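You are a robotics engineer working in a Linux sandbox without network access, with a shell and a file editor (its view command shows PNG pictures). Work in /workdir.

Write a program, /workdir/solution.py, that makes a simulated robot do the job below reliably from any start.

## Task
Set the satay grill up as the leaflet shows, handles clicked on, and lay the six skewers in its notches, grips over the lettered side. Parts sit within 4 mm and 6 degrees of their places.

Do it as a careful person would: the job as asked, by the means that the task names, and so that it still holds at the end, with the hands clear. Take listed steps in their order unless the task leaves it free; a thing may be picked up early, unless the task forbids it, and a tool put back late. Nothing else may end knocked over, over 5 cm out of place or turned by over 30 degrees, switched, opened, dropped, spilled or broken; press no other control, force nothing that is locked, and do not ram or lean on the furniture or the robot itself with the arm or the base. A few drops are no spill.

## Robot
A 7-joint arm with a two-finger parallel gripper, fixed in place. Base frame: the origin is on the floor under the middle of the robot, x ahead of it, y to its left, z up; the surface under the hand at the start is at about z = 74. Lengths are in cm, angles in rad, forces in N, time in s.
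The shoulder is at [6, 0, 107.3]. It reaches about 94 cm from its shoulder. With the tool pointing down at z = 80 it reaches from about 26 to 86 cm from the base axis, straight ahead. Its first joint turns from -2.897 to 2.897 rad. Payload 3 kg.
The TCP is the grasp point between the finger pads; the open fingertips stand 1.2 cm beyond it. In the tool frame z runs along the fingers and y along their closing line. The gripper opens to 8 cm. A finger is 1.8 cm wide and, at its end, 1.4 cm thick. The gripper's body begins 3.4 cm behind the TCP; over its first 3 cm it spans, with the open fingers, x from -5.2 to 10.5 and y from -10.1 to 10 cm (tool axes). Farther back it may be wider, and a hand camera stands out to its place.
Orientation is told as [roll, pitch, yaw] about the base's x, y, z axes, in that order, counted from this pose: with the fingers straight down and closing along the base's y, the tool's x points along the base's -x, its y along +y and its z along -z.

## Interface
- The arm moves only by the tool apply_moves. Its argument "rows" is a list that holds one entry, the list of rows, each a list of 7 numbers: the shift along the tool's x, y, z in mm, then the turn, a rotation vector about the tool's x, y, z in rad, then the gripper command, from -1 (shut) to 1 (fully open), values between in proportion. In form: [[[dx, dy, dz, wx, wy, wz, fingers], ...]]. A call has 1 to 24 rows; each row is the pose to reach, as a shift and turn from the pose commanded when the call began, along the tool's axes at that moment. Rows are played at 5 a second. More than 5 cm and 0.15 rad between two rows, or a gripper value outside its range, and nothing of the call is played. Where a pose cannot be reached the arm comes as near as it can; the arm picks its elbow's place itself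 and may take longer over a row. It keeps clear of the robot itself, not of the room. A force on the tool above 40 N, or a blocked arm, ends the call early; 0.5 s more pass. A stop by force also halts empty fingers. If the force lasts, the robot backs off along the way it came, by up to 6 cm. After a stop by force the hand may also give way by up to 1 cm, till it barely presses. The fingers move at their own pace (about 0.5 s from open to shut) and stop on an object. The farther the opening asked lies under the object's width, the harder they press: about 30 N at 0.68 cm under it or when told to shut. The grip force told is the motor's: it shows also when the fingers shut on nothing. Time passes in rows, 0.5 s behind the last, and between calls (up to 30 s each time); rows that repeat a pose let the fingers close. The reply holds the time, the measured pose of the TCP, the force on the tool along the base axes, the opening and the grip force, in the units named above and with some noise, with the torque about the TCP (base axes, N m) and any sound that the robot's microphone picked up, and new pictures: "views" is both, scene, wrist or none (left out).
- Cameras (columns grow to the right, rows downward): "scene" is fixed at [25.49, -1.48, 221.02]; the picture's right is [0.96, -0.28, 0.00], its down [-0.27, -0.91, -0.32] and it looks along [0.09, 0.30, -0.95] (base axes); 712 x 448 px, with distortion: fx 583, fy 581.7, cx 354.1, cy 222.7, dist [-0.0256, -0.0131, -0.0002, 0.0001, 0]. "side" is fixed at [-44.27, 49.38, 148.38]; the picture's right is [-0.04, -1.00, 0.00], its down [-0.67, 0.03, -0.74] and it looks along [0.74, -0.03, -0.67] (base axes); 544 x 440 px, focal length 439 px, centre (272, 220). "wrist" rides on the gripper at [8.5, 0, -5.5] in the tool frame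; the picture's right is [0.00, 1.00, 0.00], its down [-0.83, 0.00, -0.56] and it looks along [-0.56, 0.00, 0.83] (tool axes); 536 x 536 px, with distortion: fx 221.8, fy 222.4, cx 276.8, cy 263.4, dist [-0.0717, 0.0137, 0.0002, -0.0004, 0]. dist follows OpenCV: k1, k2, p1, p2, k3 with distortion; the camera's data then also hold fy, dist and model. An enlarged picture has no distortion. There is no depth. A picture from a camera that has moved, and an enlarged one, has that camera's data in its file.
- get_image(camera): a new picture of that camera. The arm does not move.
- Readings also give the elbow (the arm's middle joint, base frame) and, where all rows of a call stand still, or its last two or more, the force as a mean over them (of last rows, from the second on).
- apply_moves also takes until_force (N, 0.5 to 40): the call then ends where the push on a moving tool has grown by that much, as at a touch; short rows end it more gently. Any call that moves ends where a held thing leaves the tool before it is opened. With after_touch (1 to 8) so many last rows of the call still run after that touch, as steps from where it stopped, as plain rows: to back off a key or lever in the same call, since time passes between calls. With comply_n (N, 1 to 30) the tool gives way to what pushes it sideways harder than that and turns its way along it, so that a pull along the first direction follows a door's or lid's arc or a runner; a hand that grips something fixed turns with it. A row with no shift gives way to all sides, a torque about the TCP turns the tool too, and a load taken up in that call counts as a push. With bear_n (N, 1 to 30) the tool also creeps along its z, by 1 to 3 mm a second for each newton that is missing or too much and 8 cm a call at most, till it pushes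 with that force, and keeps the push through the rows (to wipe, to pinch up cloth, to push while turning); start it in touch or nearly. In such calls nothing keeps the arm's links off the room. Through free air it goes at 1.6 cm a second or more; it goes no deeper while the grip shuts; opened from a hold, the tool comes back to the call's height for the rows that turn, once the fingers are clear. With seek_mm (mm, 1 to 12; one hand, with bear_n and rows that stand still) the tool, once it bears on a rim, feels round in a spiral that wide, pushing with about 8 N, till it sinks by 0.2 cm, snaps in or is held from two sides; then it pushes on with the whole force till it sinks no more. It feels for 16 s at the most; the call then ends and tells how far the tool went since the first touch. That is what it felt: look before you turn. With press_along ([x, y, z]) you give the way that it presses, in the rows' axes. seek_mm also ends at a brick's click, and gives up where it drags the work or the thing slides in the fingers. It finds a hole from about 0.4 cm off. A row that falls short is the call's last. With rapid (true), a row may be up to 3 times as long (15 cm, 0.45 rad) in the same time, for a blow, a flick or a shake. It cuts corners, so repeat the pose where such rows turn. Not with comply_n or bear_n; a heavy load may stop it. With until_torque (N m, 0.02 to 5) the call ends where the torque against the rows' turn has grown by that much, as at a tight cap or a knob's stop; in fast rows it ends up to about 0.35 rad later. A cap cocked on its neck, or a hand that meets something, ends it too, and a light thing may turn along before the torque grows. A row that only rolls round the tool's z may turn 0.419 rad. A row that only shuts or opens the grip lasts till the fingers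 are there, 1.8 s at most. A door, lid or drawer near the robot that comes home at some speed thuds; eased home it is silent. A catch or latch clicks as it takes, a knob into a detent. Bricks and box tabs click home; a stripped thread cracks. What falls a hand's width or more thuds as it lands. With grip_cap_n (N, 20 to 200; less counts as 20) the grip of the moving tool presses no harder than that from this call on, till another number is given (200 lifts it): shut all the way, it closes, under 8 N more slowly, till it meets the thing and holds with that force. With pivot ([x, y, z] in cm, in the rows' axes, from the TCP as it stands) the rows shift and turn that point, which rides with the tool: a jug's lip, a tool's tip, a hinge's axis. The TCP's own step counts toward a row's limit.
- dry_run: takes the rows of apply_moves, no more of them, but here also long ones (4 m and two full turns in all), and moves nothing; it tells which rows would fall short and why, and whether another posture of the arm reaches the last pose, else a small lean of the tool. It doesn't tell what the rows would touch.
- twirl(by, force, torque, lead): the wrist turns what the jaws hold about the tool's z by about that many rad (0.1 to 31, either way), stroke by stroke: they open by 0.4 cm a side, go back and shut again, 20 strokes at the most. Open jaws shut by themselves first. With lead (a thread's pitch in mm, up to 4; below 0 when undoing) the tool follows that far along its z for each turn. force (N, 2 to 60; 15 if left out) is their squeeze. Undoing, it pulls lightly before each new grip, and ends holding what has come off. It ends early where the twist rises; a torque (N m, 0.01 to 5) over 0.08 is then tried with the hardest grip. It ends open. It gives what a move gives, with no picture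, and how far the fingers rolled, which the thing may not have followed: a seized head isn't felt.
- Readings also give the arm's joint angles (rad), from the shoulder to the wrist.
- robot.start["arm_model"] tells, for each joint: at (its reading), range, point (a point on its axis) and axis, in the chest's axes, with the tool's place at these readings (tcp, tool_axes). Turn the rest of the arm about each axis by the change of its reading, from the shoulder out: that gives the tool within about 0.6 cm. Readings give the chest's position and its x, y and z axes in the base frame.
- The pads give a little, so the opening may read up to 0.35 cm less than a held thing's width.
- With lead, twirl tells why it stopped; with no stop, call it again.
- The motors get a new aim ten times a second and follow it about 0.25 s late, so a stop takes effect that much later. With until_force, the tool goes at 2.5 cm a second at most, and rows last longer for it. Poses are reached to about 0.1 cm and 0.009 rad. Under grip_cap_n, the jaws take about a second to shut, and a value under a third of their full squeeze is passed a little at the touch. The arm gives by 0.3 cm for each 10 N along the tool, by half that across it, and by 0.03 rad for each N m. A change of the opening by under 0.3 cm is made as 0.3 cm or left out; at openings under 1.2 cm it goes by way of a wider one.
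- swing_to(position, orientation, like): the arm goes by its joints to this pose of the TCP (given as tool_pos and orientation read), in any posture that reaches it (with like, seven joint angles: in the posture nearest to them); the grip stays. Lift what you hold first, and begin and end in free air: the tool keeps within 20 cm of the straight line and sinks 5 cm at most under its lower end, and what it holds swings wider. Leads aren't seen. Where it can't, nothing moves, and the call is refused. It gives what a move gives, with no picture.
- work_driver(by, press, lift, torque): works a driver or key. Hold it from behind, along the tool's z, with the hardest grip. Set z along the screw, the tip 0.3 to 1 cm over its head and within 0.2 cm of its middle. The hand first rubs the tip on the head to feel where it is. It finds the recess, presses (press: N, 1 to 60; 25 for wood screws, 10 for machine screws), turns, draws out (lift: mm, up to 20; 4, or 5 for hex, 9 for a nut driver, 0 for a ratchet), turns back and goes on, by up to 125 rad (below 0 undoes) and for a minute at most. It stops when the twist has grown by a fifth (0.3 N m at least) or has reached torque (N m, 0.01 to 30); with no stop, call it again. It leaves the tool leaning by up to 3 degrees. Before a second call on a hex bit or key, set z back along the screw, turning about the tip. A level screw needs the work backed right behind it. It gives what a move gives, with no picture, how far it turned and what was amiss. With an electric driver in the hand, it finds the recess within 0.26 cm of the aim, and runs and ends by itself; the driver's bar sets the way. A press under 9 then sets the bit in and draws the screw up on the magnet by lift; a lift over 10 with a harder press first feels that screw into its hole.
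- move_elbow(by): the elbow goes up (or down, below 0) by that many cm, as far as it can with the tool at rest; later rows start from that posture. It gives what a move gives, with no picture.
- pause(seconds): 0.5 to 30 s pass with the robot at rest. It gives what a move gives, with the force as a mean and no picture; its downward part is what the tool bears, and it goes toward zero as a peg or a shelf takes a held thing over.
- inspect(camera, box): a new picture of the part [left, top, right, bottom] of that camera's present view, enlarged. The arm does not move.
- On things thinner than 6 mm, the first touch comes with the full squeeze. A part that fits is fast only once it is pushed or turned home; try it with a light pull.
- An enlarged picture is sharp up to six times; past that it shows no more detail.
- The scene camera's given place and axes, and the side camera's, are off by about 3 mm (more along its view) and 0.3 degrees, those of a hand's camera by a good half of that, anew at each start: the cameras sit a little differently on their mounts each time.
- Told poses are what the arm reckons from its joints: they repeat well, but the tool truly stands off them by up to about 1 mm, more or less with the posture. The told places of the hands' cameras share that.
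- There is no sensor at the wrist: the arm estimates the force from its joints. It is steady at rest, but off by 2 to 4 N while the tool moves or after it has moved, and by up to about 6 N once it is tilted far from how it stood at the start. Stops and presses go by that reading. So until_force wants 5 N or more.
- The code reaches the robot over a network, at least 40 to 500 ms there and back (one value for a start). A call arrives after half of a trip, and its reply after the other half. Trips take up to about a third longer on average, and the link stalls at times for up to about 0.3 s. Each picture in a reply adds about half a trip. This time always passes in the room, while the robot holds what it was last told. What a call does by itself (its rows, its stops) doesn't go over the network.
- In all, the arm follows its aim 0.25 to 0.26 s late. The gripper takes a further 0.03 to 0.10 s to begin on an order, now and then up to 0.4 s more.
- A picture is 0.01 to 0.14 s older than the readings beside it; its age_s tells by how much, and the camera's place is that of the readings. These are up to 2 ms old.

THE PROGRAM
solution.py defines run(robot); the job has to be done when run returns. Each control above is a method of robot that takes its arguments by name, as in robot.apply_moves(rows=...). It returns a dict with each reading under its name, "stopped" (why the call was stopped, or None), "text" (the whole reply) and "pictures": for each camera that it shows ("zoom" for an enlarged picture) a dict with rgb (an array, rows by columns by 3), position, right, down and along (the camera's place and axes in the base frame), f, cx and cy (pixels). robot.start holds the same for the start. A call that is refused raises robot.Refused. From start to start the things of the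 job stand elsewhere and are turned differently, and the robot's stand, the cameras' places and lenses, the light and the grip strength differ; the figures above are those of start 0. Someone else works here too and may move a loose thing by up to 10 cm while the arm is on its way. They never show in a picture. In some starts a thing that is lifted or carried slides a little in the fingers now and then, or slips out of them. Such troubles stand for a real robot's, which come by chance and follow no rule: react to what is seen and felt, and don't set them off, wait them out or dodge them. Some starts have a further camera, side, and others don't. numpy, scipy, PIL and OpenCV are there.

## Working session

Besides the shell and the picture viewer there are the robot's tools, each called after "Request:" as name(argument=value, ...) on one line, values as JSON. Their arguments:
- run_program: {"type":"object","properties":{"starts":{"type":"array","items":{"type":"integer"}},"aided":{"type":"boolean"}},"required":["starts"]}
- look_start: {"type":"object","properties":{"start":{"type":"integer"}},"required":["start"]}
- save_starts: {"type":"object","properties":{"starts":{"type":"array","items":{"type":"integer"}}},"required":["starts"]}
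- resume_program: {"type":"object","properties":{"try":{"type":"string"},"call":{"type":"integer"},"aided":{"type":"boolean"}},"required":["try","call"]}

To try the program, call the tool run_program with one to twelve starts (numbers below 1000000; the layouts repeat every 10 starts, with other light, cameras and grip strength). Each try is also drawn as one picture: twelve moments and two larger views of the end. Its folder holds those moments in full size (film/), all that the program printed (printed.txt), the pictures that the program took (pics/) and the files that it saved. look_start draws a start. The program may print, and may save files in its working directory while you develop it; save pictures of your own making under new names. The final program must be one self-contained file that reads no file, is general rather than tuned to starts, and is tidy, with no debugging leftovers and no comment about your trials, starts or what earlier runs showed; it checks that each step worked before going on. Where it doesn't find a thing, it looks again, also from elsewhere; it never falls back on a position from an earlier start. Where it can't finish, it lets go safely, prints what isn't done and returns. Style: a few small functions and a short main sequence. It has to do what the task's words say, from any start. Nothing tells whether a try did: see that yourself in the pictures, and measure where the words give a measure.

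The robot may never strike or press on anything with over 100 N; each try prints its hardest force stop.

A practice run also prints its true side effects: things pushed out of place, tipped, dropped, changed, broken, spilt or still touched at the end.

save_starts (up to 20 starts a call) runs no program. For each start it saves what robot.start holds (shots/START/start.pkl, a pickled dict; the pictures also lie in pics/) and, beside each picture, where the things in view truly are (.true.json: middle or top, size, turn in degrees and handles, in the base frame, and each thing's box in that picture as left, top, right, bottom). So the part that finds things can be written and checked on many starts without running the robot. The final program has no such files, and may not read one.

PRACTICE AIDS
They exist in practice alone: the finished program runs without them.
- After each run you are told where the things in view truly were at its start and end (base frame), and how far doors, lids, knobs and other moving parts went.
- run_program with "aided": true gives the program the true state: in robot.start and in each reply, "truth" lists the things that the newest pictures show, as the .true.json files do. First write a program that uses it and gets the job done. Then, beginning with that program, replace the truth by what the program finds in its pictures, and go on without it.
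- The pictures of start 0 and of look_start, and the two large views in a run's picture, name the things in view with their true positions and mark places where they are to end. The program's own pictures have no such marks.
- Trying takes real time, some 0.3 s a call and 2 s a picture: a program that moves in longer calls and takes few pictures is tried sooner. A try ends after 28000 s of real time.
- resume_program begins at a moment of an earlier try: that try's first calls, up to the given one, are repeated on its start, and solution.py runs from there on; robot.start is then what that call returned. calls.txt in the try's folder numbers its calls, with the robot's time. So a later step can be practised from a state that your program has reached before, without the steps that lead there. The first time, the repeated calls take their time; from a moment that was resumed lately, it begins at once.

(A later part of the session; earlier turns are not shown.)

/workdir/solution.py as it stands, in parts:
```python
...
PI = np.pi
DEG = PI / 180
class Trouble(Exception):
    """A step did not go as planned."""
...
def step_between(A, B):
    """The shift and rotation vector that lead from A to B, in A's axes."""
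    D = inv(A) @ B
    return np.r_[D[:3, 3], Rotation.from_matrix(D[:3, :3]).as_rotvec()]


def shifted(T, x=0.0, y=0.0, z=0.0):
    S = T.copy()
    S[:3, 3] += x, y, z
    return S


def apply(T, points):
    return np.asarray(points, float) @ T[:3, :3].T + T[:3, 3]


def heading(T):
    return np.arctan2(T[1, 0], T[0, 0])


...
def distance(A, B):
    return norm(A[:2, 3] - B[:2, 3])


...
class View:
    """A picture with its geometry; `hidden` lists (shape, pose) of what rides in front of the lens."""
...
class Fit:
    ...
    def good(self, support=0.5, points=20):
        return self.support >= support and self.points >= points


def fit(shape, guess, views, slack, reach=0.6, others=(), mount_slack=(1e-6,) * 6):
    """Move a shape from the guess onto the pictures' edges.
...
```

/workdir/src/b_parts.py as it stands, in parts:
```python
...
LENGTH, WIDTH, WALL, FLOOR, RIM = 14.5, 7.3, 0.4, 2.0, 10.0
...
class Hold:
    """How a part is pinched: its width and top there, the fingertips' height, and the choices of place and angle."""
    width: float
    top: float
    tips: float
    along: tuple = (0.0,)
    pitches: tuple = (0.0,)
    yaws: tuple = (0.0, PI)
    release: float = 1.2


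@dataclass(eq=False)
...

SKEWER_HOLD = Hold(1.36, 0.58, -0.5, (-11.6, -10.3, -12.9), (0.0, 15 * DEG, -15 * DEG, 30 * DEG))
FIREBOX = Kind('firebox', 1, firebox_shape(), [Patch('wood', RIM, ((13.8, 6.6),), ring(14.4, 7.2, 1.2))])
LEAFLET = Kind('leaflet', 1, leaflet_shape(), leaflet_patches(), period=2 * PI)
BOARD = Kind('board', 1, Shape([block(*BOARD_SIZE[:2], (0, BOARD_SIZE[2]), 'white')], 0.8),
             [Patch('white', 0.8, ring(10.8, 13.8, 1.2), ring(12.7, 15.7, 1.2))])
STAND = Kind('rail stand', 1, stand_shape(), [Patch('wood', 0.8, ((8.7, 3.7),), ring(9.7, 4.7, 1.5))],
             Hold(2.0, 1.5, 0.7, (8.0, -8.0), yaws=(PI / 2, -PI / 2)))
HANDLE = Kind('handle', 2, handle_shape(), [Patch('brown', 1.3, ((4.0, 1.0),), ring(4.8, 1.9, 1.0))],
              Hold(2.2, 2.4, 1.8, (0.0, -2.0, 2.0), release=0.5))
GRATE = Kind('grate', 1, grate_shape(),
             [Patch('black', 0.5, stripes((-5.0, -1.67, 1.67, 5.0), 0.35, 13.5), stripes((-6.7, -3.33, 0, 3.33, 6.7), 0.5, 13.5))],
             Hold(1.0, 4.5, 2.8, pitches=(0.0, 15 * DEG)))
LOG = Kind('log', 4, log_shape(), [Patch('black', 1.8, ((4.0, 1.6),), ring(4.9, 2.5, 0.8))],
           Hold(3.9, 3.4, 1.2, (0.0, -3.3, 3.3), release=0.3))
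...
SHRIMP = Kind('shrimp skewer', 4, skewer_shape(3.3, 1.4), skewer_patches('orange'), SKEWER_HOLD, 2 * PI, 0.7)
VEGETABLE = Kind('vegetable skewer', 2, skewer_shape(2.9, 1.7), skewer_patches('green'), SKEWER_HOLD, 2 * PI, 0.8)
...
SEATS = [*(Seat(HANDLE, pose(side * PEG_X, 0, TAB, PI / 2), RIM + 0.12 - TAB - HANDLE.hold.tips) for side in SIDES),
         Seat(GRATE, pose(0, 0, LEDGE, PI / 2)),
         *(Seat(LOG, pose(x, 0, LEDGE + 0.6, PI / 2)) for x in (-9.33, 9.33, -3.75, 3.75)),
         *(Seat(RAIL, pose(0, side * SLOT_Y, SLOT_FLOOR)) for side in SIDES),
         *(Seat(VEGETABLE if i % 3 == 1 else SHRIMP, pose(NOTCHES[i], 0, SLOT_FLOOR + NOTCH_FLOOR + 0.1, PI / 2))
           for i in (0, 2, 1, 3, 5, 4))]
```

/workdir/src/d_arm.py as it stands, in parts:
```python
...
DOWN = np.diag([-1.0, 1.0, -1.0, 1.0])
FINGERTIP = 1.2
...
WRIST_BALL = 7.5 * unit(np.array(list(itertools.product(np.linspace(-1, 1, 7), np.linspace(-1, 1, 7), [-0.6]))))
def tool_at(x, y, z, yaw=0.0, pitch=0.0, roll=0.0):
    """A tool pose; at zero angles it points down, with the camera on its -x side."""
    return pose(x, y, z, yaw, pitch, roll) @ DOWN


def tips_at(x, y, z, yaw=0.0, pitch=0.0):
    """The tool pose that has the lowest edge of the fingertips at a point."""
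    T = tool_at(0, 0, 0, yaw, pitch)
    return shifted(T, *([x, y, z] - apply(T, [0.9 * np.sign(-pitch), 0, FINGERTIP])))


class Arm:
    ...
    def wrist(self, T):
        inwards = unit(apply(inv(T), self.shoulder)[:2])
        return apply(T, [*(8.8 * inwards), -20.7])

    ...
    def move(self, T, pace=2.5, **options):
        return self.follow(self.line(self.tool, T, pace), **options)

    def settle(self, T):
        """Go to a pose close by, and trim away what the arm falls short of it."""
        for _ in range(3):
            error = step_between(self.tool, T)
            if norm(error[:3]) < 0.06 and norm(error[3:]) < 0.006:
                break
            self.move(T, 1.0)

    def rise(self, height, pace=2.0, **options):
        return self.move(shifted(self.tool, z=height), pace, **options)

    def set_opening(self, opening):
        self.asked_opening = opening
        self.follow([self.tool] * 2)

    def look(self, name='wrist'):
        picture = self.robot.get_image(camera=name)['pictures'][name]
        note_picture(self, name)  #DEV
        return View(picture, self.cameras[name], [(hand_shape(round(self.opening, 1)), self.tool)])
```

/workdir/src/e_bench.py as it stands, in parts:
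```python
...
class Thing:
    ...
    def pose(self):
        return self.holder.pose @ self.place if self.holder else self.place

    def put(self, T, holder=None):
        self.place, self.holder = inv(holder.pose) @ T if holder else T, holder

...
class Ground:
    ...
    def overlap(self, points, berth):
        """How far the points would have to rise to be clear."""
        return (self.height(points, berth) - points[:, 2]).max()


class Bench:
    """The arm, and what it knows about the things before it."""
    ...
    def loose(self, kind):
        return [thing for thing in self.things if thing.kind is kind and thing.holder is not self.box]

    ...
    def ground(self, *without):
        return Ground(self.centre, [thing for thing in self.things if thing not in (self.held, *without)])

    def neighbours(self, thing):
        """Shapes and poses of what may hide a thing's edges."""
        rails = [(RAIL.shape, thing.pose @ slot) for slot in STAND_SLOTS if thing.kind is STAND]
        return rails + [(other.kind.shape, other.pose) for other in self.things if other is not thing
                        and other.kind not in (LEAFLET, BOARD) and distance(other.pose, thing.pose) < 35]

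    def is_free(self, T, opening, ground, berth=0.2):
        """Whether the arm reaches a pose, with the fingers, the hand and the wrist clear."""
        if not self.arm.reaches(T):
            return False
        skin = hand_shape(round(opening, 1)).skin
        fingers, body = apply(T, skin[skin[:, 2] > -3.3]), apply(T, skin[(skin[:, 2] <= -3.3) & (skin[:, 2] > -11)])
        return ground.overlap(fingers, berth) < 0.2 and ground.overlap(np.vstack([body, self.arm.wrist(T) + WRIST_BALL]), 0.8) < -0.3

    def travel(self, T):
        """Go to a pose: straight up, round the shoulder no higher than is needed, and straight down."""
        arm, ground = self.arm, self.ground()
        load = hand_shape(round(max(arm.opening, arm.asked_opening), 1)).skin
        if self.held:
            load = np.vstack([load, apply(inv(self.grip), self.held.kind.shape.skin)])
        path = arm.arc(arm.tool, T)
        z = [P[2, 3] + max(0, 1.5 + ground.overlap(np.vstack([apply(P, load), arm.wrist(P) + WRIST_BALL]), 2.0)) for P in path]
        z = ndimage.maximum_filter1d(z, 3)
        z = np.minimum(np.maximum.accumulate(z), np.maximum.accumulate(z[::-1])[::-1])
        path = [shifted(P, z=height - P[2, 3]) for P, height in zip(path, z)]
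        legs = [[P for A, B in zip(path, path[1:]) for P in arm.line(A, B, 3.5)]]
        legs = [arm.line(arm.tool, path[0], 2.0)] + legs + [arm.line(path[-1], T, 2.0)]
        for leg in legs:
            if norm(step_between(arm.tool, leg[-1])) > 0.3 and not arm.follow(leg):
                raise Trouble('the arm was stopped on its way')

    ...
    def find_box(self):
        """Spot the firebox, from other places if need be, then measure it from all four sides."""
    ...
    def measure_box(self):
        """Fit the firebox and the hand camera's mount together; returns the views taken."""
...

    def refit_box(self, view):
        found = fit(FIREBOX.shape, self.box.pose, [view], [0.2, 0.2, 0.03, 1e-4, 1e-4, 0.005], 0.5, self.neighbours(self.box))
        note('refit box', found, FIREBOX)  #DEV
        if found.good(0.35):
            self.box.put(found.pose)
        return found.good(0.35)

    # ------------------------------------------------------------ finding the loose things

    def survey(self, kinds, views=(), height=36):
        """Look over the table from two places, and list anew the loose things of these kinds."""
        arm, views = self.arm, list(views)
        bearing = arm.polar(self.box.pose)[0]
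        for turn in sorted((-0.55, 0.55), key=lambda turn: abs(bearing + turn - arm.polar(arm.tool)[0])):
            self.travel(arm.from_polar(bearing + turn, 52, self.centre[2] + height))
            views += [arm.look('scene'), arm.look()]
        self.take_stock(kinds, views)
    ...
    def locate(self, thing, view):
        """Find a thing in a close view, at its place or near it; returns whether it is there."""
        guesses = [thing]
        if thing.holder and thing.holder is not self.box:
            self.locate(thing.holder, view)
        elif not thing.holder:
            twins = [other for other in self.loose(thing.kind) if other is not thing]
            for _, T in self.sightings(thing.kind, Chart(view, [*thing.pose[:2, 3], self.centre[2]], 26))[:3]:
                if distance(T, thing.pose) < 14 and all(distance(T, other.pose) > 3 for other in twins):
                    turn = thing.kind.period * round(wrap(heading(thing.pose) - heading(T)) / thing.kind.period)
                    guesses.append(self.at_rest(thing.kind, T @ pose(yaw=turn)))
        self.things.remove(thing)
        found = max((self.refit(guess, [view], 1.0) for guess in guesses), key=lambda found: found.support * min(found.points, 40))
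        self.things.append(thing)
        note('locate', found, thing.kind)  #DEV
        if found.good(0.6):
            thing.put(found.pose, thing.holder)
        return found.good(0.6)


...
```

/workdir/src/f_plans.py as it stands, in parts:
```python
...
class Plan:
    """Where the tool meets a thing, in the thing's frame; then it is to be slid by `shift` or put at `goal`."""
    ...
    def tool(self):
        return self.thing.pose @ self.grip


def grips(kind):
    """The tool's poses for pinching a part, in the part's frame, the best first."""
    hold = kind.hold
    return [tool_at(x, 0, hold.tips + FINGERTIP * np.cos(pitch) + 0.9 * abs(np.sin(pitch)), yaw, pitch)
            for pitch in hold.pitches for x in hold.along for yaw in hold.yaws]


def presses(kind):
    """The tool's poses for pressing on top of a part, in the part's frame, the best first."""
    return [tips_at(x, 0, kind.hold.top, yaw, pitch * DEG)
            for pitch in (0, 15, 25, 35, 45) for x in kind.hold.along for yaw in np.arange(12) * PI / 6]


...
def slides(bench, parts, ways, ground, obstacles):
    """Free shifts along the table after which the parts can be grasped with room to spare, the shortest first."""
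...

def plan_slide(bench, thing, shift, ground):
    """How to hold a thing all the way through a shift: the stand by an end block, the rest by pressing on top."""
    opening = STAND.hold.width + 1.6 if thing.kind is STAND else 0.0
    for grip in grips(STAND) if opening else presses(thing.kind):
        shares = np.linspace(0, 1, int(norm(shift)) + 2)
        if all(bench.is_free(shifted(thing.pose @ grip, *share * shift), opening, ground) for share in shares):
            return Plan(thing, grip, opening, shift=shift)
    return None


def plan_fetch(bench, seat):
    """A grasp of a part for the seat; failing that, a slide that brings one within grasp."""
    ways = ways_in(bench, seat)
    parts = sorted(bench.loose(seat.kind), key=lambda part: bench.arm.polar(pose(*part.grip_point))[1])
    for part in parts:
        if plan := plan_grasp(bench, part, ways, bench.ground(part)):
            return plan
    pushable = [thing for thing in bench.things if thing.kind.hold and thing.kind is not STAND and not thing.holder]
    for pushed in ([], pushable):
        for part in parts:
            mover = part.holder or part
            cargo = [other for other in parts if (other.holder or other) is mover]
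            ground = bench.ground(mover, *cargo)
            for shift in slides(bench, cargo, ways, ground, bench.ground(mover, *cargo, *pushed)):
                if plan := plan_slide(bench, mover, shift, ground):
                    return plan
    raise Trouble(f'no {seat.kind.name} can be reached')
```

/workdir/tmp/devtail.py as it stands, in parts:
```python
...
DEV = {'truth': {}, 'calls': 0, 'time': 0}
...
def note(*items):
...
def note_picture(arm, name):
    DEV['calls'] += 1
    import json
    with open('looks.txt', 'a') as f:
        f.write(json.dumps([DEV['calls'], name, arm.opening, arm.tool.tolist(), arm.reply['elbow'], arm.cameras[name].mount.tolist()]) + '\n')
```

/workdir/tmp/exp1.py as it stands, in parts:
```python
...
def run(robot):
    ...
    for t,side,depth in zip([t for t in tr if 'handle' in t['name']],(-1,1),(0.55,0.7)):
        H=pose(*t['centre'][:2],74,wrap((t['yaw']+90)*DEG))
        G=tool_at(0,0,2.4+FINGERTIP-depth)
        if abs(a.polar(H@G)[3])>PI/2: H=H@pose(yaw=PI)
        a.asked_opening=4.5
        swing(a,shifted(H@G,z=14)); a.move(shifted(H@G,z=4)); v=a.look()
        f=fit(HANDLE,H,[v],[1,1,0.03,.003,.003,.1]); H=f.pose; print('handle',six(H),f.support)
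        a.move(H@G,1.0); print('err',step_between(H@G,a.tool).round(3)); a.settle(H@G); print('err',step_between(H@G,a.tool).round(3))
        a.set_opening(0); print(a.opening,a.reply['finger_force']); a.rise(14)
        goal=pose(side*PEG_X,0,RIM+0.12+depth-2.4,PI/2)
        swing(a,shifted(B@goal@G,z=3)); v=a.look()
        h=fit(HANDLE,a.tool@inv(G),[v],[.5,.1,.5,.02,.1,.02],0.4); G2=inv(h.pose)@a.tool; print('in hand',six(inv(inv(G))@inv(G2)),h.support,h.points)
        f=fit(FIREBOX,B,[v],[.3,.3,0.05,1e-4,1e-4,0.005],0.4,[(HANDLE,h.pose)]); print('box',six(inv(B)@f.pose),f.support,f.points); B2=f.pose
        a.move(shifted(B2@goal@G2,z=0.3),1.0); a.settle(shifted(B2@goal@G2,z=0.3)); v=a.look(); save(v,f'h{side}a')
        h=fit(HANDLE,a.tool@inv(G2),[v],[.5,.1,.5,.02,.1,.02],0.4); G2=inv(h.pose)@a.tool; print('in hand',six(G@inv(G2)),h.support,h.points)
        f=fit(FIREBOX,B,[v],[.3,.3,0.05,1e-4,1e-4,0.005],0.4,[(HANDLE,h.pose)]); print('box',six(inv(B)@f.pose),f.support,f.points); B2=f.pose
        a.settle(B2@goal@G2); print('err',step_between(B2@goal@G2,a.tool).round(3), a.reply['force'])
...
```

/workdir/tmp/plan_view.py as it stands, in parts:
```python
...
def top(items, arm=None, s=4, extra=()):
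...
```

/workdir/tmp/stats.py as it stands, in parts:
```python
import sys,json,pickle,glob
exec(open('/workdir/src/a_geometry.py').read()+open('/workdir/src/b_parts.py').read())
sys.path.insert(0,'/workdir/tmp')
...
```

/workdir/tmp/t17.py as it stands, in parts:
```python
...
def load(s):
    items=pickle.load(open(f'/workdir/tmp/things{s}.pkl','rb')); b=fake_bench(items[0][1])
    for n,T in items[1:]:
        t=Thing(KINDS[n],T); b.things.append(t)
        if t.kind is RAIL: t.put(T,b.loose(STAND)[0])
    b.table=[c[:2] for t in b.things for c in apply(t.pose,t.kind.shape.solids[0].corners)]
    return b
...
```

View /workdir/tmp/a.png

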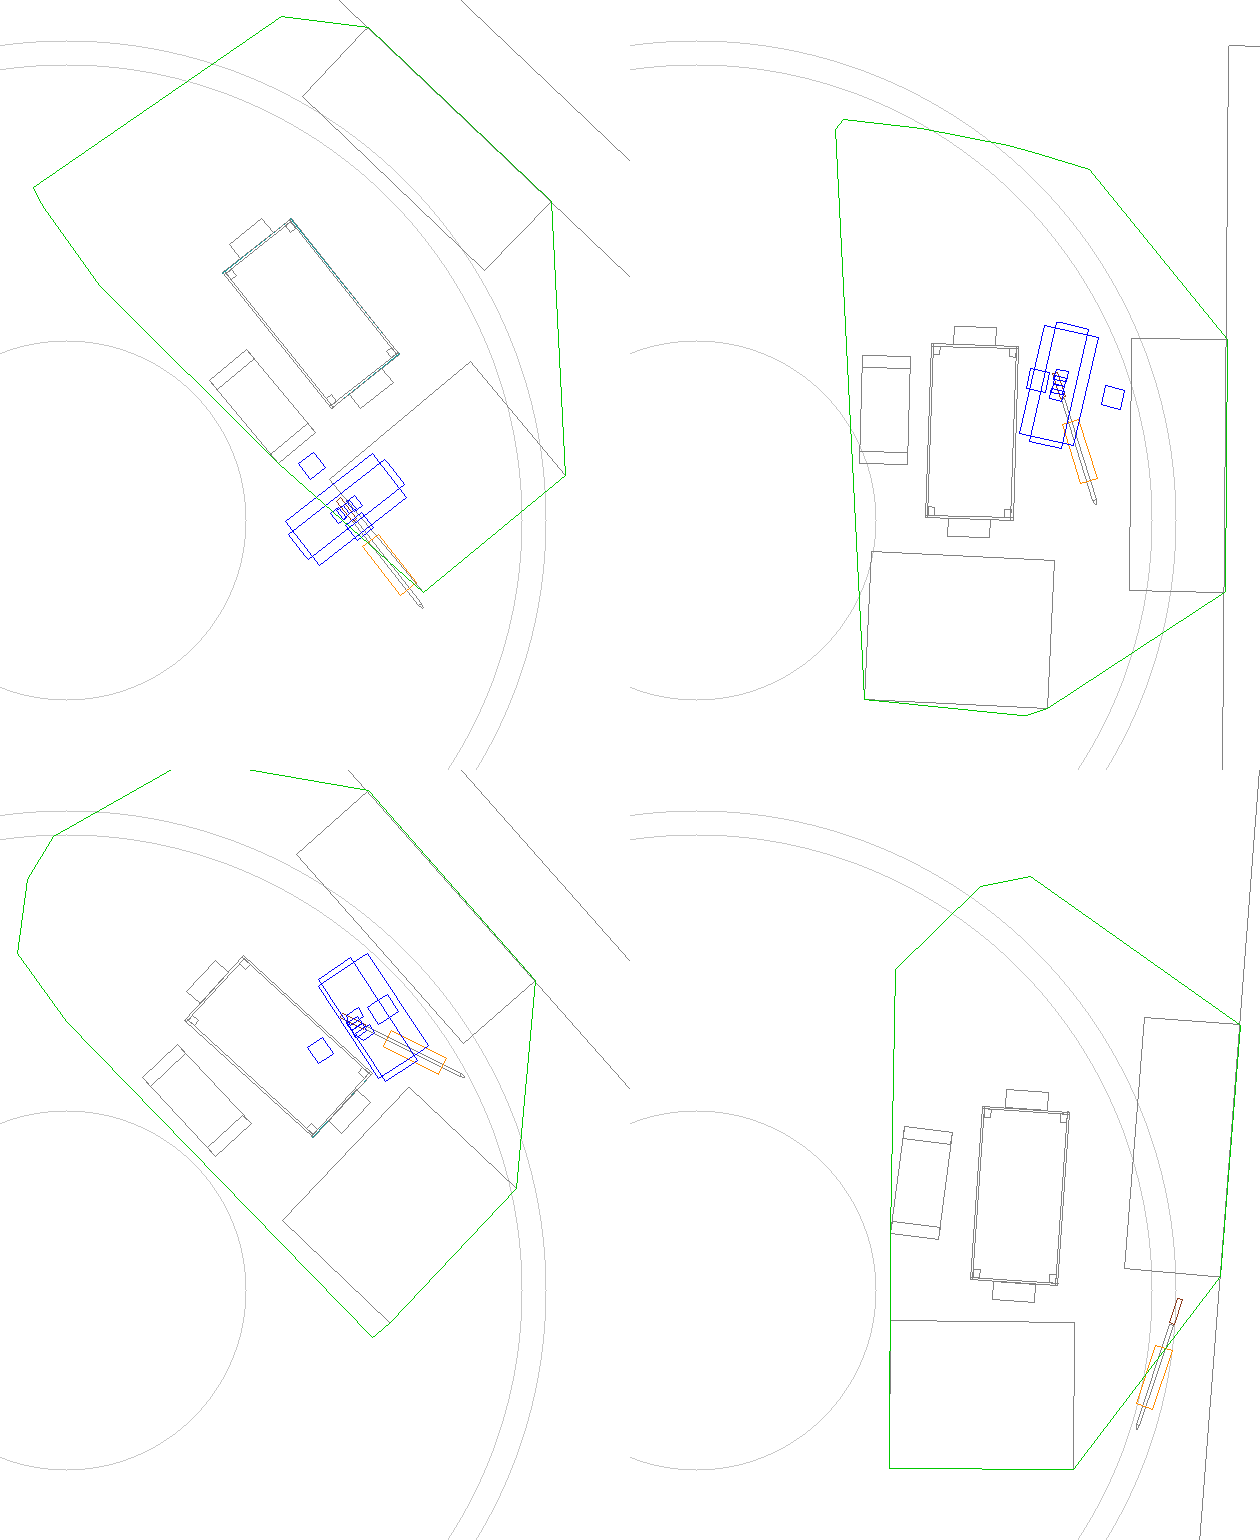

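```bash
cd /workdir && python - <<'EOF'
p='src/b_parts.py'; s=open(p).read()
s=s.replace('''    release: float = 1.2
''','''    release: float = 1.2
    ledges: tuple = ()
''')
s=s.replace('''    """How a part is pinched: its width and top there, the fingertips' height, and the choices of place and angle."""''',
'''    """How a part is pinched: its width and top there, the fingertips' height, and the choices of place and angle.

    The fingers open by `release` to let it go; `ledges` are further places (x, z) where it may be pressed on.
    """''')
s=s.replace("(0.0, 15 * DEG, -15 * DEG, 30 * DEG))","(0.0, 15 * DEG, -15 * DEG, 30 * DEG), ledges=((-7.2, 0.1),))")
open(p,'w').write(s)
p='src/f_plans.py'; s=open(p).read()
s=s.replace('''    return [tips_at(x, 0, kind.hold.top, yaw, pitch * DEG)
            for pitch in (0, 15, 25, 35, 45) for x in kind.hold.along for yaw in np.arange(12) * PI / 6]''',
'''    spots = [*((x, kind.hold.top) for x in kind.hold.along), *kind.hold.ledges]
    return [tips_at(x, 0, z, yaw, pitch * DEG)
            for pitch in (0, 15, -15, 25, 35, 45) for x, z in spots for yaw in np.arange(24) * PI / 12]''')
a=s.index("def plan_slide"); b=s.index("def plan_fetch")
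s=s[:a]+'''def plan_slide(bench, thing, shifts, ground):
    """The first of the shifts that the hand can follow: the stand is held by an end block, the rest pressed on top."""
    opening = STAND.hold.width + 1.6 if thing.kind is STAND else 0.0
    holds = [grip for grip in (grips(STAND) if opening else presses(thing.kind)) if bench.is_free(thing.pose @ grip, opening, ground)]
    for shift, grip in itertools.product(shifts, holds):
        shares = np.linspace(1, 0, int(norm(shift)) + 2)
        if all(bench.is_free(shifted(thing.pose @ grip, *share * shift), opening, ground) for share in shares):
            return Plan(thing, grip, opening, shift=shift)
    return None


'''+s[b:]
s=s.replace('''            for shift in slides(bench, cargo, ways, ground, bench.ground(mover, *cargo, *pushed)):
                if plan := plan_slide(bench, mover, shift, ground):
                    return plan
''','''            if plan := plan_slide(bench, mover, slides(bench, cargo, ways, ground, bench.ground(mover, *cargo, *pushed)), ground):
                return plan
''')
open(p,'w').write(s)
p='src/e_bench.py'; s=open(p).read()
s=s.replace('''    # ------------------------------------------------------------ finding the loose things
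''','''    def refit_load(self):
        """See how the held part sits in the fingers, and where the firebox is."""
        view, thing = self.arm.look(), self.held
        thing.put(self.arm.tool @ inv(self.grip))
        for reach in (0.6, 1.6):
            found = fit(thing.kind.shape, thing.pose, [view], [0.6, 0.15, 0.3, 0.02, 0.06, 0.015], reach, self.neighbours(thing))
            note('load', found, thing.kind, 'moved', inv(thing.pose) @ found.pose)  #DEV
            if found.good(0.5):
                thing.put(found.pose)
                self.grip = inv(found.pose) @ self.arm.tool
                break
        self.refit_box(view)

    # ------------------------------------------------------------ finding the loose things
''')
s=s.replace("""        if found.good(0.6):
            thing.put(found.pose, thing.holder)
        return found.good(0.6)""","""        if found.good(0.5):
            thing.put(found.pose, thing.holder)
        return found.good(0.5)""")
s=s.replace("z = [P[2, 3] + max(0, 1.5 + ground.overlap(np.vstack([apply(P, load), arm.wrist(P) + WRIST_BALL]), 2.0)) for P in path]",
"""clouds = [np.vstack([apply(P, load), arm.wrist(P) + WRIST_BALL]) for P in path]
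        z = [P[2, 3] + max(0, 1.5 + ground.overlap(cloud, 2.0), self.centre[2] + 5 - cloud[:, 2].min()) for P, cloud in zip(path, clouds)]""")
open(p,'w').write(s)
EOF
cat > src/g_job.py <<'EOF'


# ---------------------------------------------------------------- handling

def approach(bench, plan):
    """Bring the hand just over the planned spot; returns whether the thing is still where the plan took it to be."""
    arm, thing, planned = bench.arm, plan.thing, plan.tool
    arm.asked_opening = max(plan.opening, 4.0)
    bench.travel(shifted(planned, z=9))
    for height in (3.5, 1.0):
        if not bench.locate(thing, arm.look()):
            raise Trouble(f'the {thing.kind.name} is not where it was')
        if distance(plan.tool, planned) > 1 or not bench.is_free(shifted(plan.tool, z=0.2), plan.opening, bench.ground(thing), 0):
            return False
        arm.asked_opening = plan.opening if height < 2 else arm.asked_opening
        arm.move(shifted(plan.tool, z=max(height, thing.kind.hold.top - thing.kind.hold.tips + 0.6)))
    return True


def lower(arm, T, pace=0.4):
    """Go down to a pose until something is felt; returns how far short of it the tool stopped."""
    arm.move(T, pace, until_force=8)
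    return arm.tool[2, 3] - T[2, 3]


def pinch(bench, plan):
    arm, thing = bench.arm, plan.thing
    arm.settle(shifted(plan.tool, z=arm.tool[2, 3] - plan.tool[2, 3]))
    short = lower(arm, plan.tool)
    if short > 0.4:
        raise Trouble(f'the fingers met something beside the {thing.kind.name}')
    arm.set_opening(0)
    note('pinch', thing.kind, short, arm.opening, arm.reply['finger_force'])  #DEV
    if abs(arm.opening - thing.kind.hold.width + 0.1) > 0.35:
        arm.set_opening(plan.opening)
        raise Trouble(f'the {thing.kind.name} was not caught')


def slide(bench, plan):
    """Draw a thing along the table."""
    arm = bench.arm
    if plan.opening:
        pinch(bench, plan)
    elif lower(arm, shifted(plan.tool, z=-0.8), 0.2) < 0.1:
        raise Trouble(f'the {plan.thing.kind.name} was not felt')
    else:
        arm.rise(-0.15)
    start = arm.tool
    arm.move(shifted(start, *plan.shift), 0.5, until_force=15)
    plan.thing.put(shifted(plan.thing.pose, *(arm.tool - start)[:2, 3]))
    if plan.opening:
        arm.set_opening(plan.opening)
    arm.rise(4)


def pick(bench, plan):
    pinch(bench, plan)
    plan.thing.put(plan.thing.pose)
    bench.held, bench.grip = plan.thing, shifted(plan.grip, z=bench.arm.tool[2, 3] - plan.tool[2, 3])


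def let_go(bench):
    arm, hold = bench.arm, bench.held.kind.hold
    bench.held = None
    arm.set_opening(hold.width + hold.release)
    arm.rise(hold.top - hold.tips + 1, 1.0)


def sits_at(thing, T, reach):
    error = step_between(T, thing.pose)
    note('sits', thing.kind, error[:3], error[3:] / DEG)  #DEV
    return norm(error[:3]) < reach and norm(error[3:]) < 4 * DEG


def lay(bench, seat, goal):
    """Lower the held part into its seat, and let go once it is seen to be there."""
    arm, thing = bench.arm, bench.held

    def over(height, nudge=0.0):
        return shifted(bench.box.pose @ goal @ pose(nudge), z=height) @ bench.grip

    entry = max(RIM + 0.8 - goal[2, 3], 1.5)
    bench.travel(over(entry + 1.5))
    bench.refit_load()
    for nudge in (0, 0, 0.12, -0.12, 0.25, -0.25):
        arm.move(over(entry))
        bench.refit_load()
        arm.settle(over(entry, nudge))
        short = lower(arm, over(seat.drop, nudge))
        bench.refit_load()
        note('lowered', short)  #DEV
        if short < 0.3 and sits_at(thing, shifted(bench.box.pose @ goal, z=seat.drop), 0.35):
            thing.put(bench.box.pose @ goal, bench.box)
            return let_go(bench)
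        arm.rise(entry - seat.drop - short, 1.0)
    raise Trouble(f'the {thing.kind.name} does not go into its place')


def click_on(bench, handle):
    """Press a handle down its pegs with shut fingers."""
    arm = bench.arm
    home = tips_at(*handle.grip_point, heading(arm.tool @ DOWN))
    home = tool_at(*handle.grip_point + [0, 0, FINGERTIP], heading(arm.tool @ DOWN))
    arm.set_opening(0)
    arm.move(shifted(home, z=1.8), 1.0)
    for force in (32, 38):
        arm.move(shifted(home, z=-1.2), 0.2, until_force=force)
        clicked = 'snap' in str(arm.reply.get('heard'))
        note('press', clicked, arm.tool[2, 3] - home[2, 3], arm.reply['force'])  #DEV
        arm.move(shifted(home, z=1.8), 1.0)
        if clicked:
            return
    raise Trouble('a handle does not click on')


def check_seat(bench, thing):
    """Look whether a part that was let go is in its place."""
    arm, meant = bench.arm, thing.pose
    arm.rise(4)
    arm.set_opening(6)
    view = arm.look()
    bench.refit_box(view)
    meant = thing.pose
    if not (bench.locate(thing, view) and sits_at(thing, meant, 0.33)):
        thing.put(thing.pose)
        raise Trouble(f'the {thing.kind.name} is not in its place')


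def fill(bench, seat):
    """Fetch a part and put it in its seat, starting afresh after any trouble."""
    troubles = 0
    for _ in range(16):
        try:
            plan = plan_fetch(bench, seat)
            note('PLAN', plan.thing.kind, plan.thing.pose, 'grip', plan.grip @ DOWN, plan.opening, plan.shift)  #DEV
            if not approach(bench, plan):
                continue
            if plan.shift is not None:
                slide(bench, plan)
                continue
            pick(bench, plan)
            lay(bench, seat, plan.goal)
            if seat.kind is HANDLE:
                click_on(bench, plan.thing)
            return check_seat(bench, plan.thing)
        except Trouble as trouble:
            note('TROUBLE', trouble)  #DEV
            troubles += 1
            if troubles == 1:
                raise
    raise Trouble(f'no {seat.kind.name} could be brought within grasp')


def return_stand(bench, home):
    for stand in bench.loose(STAND):
        for _ in range(4):
            if distance(stand.pose, home) < 1.5:
                return
            plan = plan_slide(bench, stand, [(home - stand.pose)[:2, 3]], bench.ground(stand))
            if plan and approach(bench, plan):
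                slide(bench, plan)


def run(robot):
    bench = Bench(robot)
    dev_start(robot, bench)  #DEV
    try:
        bench.find_box()
        bench.survey([LEAFLET, BOARD, STAND, GRATE, HANDLE, LOG, SHRIMP, VEGETABLE], bench.measure_box())
        home = bench.loose(STAND)[0].pose
        for seat in SEATS:
            fill(bench, seat)
            if seat is SEATS[8]:
                return_stand(bench, home)
    except Trouble as trouble:
        print('Not done:', trouble)
    dev_end(robot, bench)  #DEV
EOF
cat >> tmp/devtail.py <<'EOF'
def dev_start(robot, bench):
    import json
    DEV['truth'] = robot.start.get('truth', []); json.dump(DEV['truth'], open('truth.json', 'w'))
    DEV['bench'] = bench
def dev_truth(reply):
    new = reply.get('truth') or []
    if new:
        DEV['truth'] = new
        import json
        with open('truths.txt', 'a') as f: f.write(json.dumps([DEV['calls'], new]) + '\n')
def dev_end(robot, bench):
    if not robot.start.get('truth'): return
    tr = []
    for cam in bench.arm.cameras:
        tr += [t for t in robot.get_image(camera=cam).get('truth', []) if t['centre'] not in [u['centre'] for u in tr]]
    note('END')
EOF
python - <<'EOF'
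p='/workdir/src/d_arm.py'; s=open(p).read()
s=s.replace("""        picture = self.robot.get_image(camera=name)['pictures'][name]
        note_picture(self, name)  #DEV
""","""        reply = self.robot.get_image(camera=name)
        note_picture(self, name); dev_truth(reply)  #DEV
""").replace("return View(picture, self.cameras[name]","return View(reply['pictures'][name], self.cameras[name]")
open(p,'w').write(s)
EOF
cat > tmp/build.sh <<'EOF'
cd /workdir && cat src/[a-y]_*.py tmp/devtail.py > solution.py && python -c "import ast;ast.parse(open('solution.py').read())"
EOF
sh tmp/build.sh; (python tmp/t17.py 20 21 22 23 24 > tmp/o1.txt &  python tmp/t17.py 25 26 27 28 29 > tmp/o2.txt; wait); cat tmp/o1.txt tmp/o2.txt | sed 's/.*rail r//'; head -c 600 runs/013_start0/calls.txt; python -c "
import pickle; d=pickle.load(open('/workdir/shots/0/start.pkl','rb')); print(d.keys())"; head -c 700 shots/0/pics/000_wrist.true.json
```

```text
47 | shri r36 | shri r57 | vege r68 | shri r61 | shri r65 | slide veget r73 l0 d6 (2s) | vege r71 x-10
45 | shri r50 x-13 tight | shri r71 | vege r76 tight | shri r75 | shri r79 | vege r81 l15 x-10
40 | shri r64 | shri r68 | vege r76 | shri r72 | slide shrim r47 l0 d7 (1s) | shri r46 x-13 | slide veget r74 l0 d11 (2s) | vege r74 x-10
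47 | shri r37 | shri r45 | vege r63 | shri r49 | shri r54 | slide veget r64 l0 d13 (1s) | vege r74
39 | shri r49 l2 | shri r75 | vege r84 l30 | shri r77 | shri r80 l15 | slide veget r84 l25 d4 (0s) | vege r82 l15 x-10
52 | shri r61 | shri r64 | vege r72 l3 | shri r68 | shri r72 | vege r76
49 | shri r51 l1 x-13 | shri r57 | vege r69 | shri r61 | shri r65 | !!no vegetable skewer can be reached
40 | shri r47 | shri r49 | vege r73 | shri r65 | shri r69 | vege r73
51 | shri r44 | shri r48 | vege r62 | shri r52 | shri r57 | slide veget r79 l44 d6 (0s) | vege r74 l14
35 | shri r47 | shri r51 | vege r63 | shri r55 | shri r59 | vege r85 l29
1 5.3 s apply_moves
2 6.0 s apply_moves
3 8.8 s apply_moves
4 9.6 s apply_moves
5 12.2 s apply_moves
6 13.6 s apply_moves
7 13.6 s get_image
8 16.3 s apply_moves
9 17.1 s apply_moves
10 19.8 s apply_moves
11 20.6 s apply_moves
12 22.9 s apply_moves
13 24.5 s apply_moves
14 24.6 s get_image
15 26.8 s apply_moves
16 27.6 s apply_moves
17 30.5 s apply_moves
18 31.3 s apply_moves
19 33.9 s apply_moves
20 35.5 s apply_moves
21 35.5 s get_image
22 37.7 s apply_moves
23 38.5 s apply_moves
24 40.1 s apply_moves
25 40.9 s apply_moves
26 43.5 s apply_moves
27 45.0 s apply_moves
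28 45.1 s get_image
29 49dict_keys(['stopped', 'text', 'time', 'tool_pos', 'orientation', 'force', 'wrist_torque', 'opening', 'finger_force', 'joint angles', 'elbow', 'chest position', 'chest axes', 'pictures', 'arm_model'])
{"time_s": 0.0, "things": [{"name": "grill firebox", "centre": [39.8, 41.1, 79.1], "size": [35.0, 14.6, 10.2], "yaw": -46.0, "tilt": 0, "foot_top_z": [74.0, 84.2], "box": [186, 58, 401, 277]}, {"name": "fire grate", "centre": [20.2, 57.0, 76.2], "size": [27.6, 10.8, 4.5], "yaw": 46.0, "tilt": 0, "foot_top_z": [74.0, 78.5], "box": [310, -16, 477, 145]}, {"name": "charcoal log", "centre": [9.3, 65.1, 75.7], "size": [3.9, 8.5, 3.4], "yaw": 103.0, "tilt": 0, "foot_top_z": [74.0, 77.4]}, {"name": "charcoal log", "centre": [36.2, 80.6, 75.7], "size": [3.9, 8.5, 3.4], "yaw": 87.0, "tilt": 0, "foot_top_z": [74.0, 77.4], "box": [478, 133, 535, 191]}, {"name": "charcoal log", "centre": [12.3, 75.1, 75
```

Request:
run_program(starts=[30,34,37], aided=true)

```text
start 30: the program ran to its end; ended at 224 s after 160 calls; force stops 0; side effects: sg coal0 is still touched; picture: runs/015_start30/film.png
truly, at the start (base frame, cm): grill firebox middle [39.8, 41.1, 79.1], turned -46.0 degrees; fire grate middle [20.2, 57.0, 76.2], turned 46.0 degrees; charcoal log middle [9.3, 65.1, 75.7], turned 103.0 degrees; charcoal log middle [36.2, 80.6, 75.7], turned 87.0 degrees; charcoal log middle [12.3, 75.1, 75.7], turned -147.0 degrees; charcoal log middle [23.5, 80.1, 75.7], turned 25.0 degrees; notched rail middle [27.5, 29.0, 76.3], turned -41.0 degrees; notched rail middle [30.4, 32.3, 76.3], turned -41.0 degrees; shrimp skewer middle [47.5, 7.2, 75.4], turned -123.0 degrees; vegetable skewer middle [72.4, 19.7, 75.6], turned -150.0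 degrees; shrimp skewer middle [56.6, 9.7, 75.5], turned 45.0 degrees; shrimp skewer middle [60.2, 13.3, 75.5], turned 45.0 degrees; vegetable skewer middle [67.7, 38.6, 74.8], turned -143.0 degrees; shrimp skewer middle [63.8, 16.9, 75.5], turned 45.0 degrees; grill handle middle [-5.2, 65.8, 75.2], turned -88.0 degrees; grill handle middle [3.4, 53.8, 75.2], turned 150.0 degrees
truly, at the end (base frame, cm): grill firebox middle [39.8, 41.1, 79.1], turned -46.0 degrees; fire grate middle [39.8, 41.1, 80.4], turned -46.0 degrees; charcoal log middle [33.1, 47.7, 86.4], turned 134.0 degrees; charcoal log middle [36.2, 80.6, 75.7], turned 87.0 degrees; charcoal log middle [12.3, 75.1, 75.7], turned -147.0 degrees; charcoal log middle [23.5, 80.1, 75.7], turned 25.0 degrees; notched rail middle [27.5, 29.0, 76.3], turned -41.0 degrees; notched rail middle [30.4, 32.3, 76.3], turned -41.0 degrees; shrimp skewer middle [47.5, 7.2, 75.4], turned -123.0 degrees; vegetable skewer middle [72.4, 19.7, 75.6], turned -150.0 degrees; shrimp skewer middle [56.6, 9.7, 75.5], turned 45.0 degrees; shrimp skewer middle [60.2, 13.3, 75.5], turned 45.0 degrees; vegetable skewer middle [67.7, 38.6, 74.8], turned -143.0 degrees; shrimp skewer middle [63.8, 16.9, 75.5], turned 45.0 degrees; grill handle middle [51.2, 29.4, 81.7], turned -46.0 degrees; grill handle middle [28.4, 52.8, 81.7], turned 134.0 degrees
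Not done: the log does not go into its place

start 34: the program ran to its end; ended at 121 s after 65 calls; force stops 0; side effects: none; picture: runs/015_start34/film.png
truly, at the start (base frame, cm): grill firebox middle [58.7, 22.6, 79.1], turned -41.0 degrees; fire grate middle [37.7, 39.0, 76.2], turned 48.0 degrees; charcoal log middle [16.9, 55.0, 75.7], turned -80.0 degrees; charcoal log middle [42.0, 71.8, 75.7], turned -67.0 degrees; charcoal log middle [33.5, 63.1, 75.7], turned 123.0 degrees; charcoal log middle [29.2, 50.2, 75.7], turned -68.0 degrees; notched rail middle [42.2, 8.3, 76.3], turned -49.0 degrees; notched rail middle [45.5, 11.2, 76.3], turned -49.0 degrees; shrimp skewer middle [61.3, -14.3, 75.2], turned -135.0 degrees; vegetable skewer middle [82.6, -1.9, 75.6], turned 45.0 degrees; shrimp skewer middle [71.8, -12.7, 75.5], turned 45.0 degrees; shrimp skewer middle [75.4, -9.1, 75.5], turned 45.0 degrees; vegetable skewer middle [86.2, 1.7, 75.6], turned 45.0 degrees; shrimp skewer middle [79.0, -5.5, 75.5], turned 45.0 degrees; grill handle middle [13.9, 40.1, 75.2], turned -78.0 degrees; grill handle middle [25.9, 24.2, 75.2], turned -106.0 degrees
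truly, at the end (base frame, cm): grill firebox middle [58.7, 22.6, 79.1], turned -41.0 degrees; fire grate middle [37.7, 39.0, 76.2], turned 48.0 degrees; charcoal log middle [16.9, 55.0, 75.7], turned -80.0 degrees; charcoal log middle [42.0, 71.8, 75.7], turned -67.0 degrees; charcoal log middle [33.5, 63.1, 75.7], turned 123.0 degrees; charcoal log middle [29.2, 50.2, 75.7], turned -68.0 degrees; notched rail middle [42.2, 8.3, 76.3], turned -49.0 degrees; notched rail middle [45.5, 11.2, 76.3], turned -49.0 degrees; shrimp skewer middle [61.3, -14.3, 75.2], turned -135.0 degrees; vegetable skewer middle [82.6, -1.9, 75.6], turned 45.0 degrees; shrimp skewer middle [71.8, -12.7, 75.5], turned 45.0 degrees; shrimp skewer middle [75.4, -9.1, 75.5], turned 45.0 degrees; vegetable skewer middle [86.2, 1.7, 75.6], turned 45.0 degrees; shrimp skewer middle [79.0, -5.5, 75.5], turned 45.0 degrees; grill handle middle [18.3, 50.8, 75.1], turned -41.0 degrees; grill handle middle [46.4, 33.2, 81.7], turned 140.0 degrees
Not done: the arm was stopped on its way

start 37: the program ran to its end; ended at 260 s after 156 calls; force stops 0; side effects: none; picture: runs/015_start37/film.png
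truly, at the start (base frame, cm): grill firebox middle [41.3, 49.9, 79.1], turned -36.0 degrees; fire grate middle [19.9, 65.1, 76.2], turned 44.0 degrees; charcoal log middle [-0.3, 80.8, 75.7], turned 137.0 degrees; charcoal log middle [16.7, 78.6, 75.7], turned 50.0 degrees; charcoal log middle [45.9, 65.3, 75.7], turned -144.0 degrees; charcoal log middle [30.0, 83.1, 75.7], turned 132.0 degrees; notched rail middle [28.7, 35.7, 76.3], turned -45.0 degrees; notched rail middle [31.8, 38.8, 76.3], turned -45.0 degrees; shrimp skewer middle [46.1, 13.1, 74.7], turned 46.0 degrees; vegetable skewer middle [68.1, 29.4, 75.6], turned 51.0 degrees; shrimp skewer middle [58.3, 13.1, 75.5], turned -129.0 degrees; shrimp skewer middle [61.7, 21.4, 75.5], turned 51.0 degrees; vegetable skewer middle [74.7, 31.7, 75.6], turned -138.0 degrees; shrimp skewer middle [64.9, 25.4, 75.5], turned 51.0 degrees; grill handle middle [2.3, 64.5, 75.2], turned 83.0 degrees; grill handle middle [10.4, 48.2, 75.2], turned -137.0 degrees
truly, at the end (base frame, cm): grill firebox middle [41.3, 49.9, 79.1], turned -36.0 degrees; fire grate middle [41.3, 49.9, 80.4], turned -36.0 degrees; charcoal log middle [-0.3, 80.8, 75.7], turned 137.0 degrees; charcoal log middle [34.0, 55.6, 80.5], turned -36.0 degrees; charcoal log middle [45.9, 65.3, 75.7], turned -144.0 degrees; charcoal log middle [30.0, 83.1, 75.7], turned 132.0 degrees; notched rail middle [28.7, 35.7, 76.3], turned -45.0 degrees; notched rail middle [31.8, 38.8, 76.3], turned -45.0 degrees; shrimp skewer middle [46.1, 13.1, 74.7], turned 46.0 degrees; vegetable skewer middle [68.1, 29.4, 75.6], turned 51.0 degrees; shrimp skewer middle [58.3, 13.1, 75.5], turned -129.0 degrees; shrimp skewer middle [61.7, 21.4, 75.5], turned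 51.0 degrees; vegetable skewer middle [74.7, 31.7, 75.6], turned -138.0 degrees; shrimp skewer middle [64.9, 25.4, 75.5], turned 51.0 degrees; grill handle middle [54.4, 40.2, 81.7], turned -37.0 degrees; grill handle middle [28.2, 59.6, 81.7], turned 143.0 degrees
Not done: the log is not in its place
```

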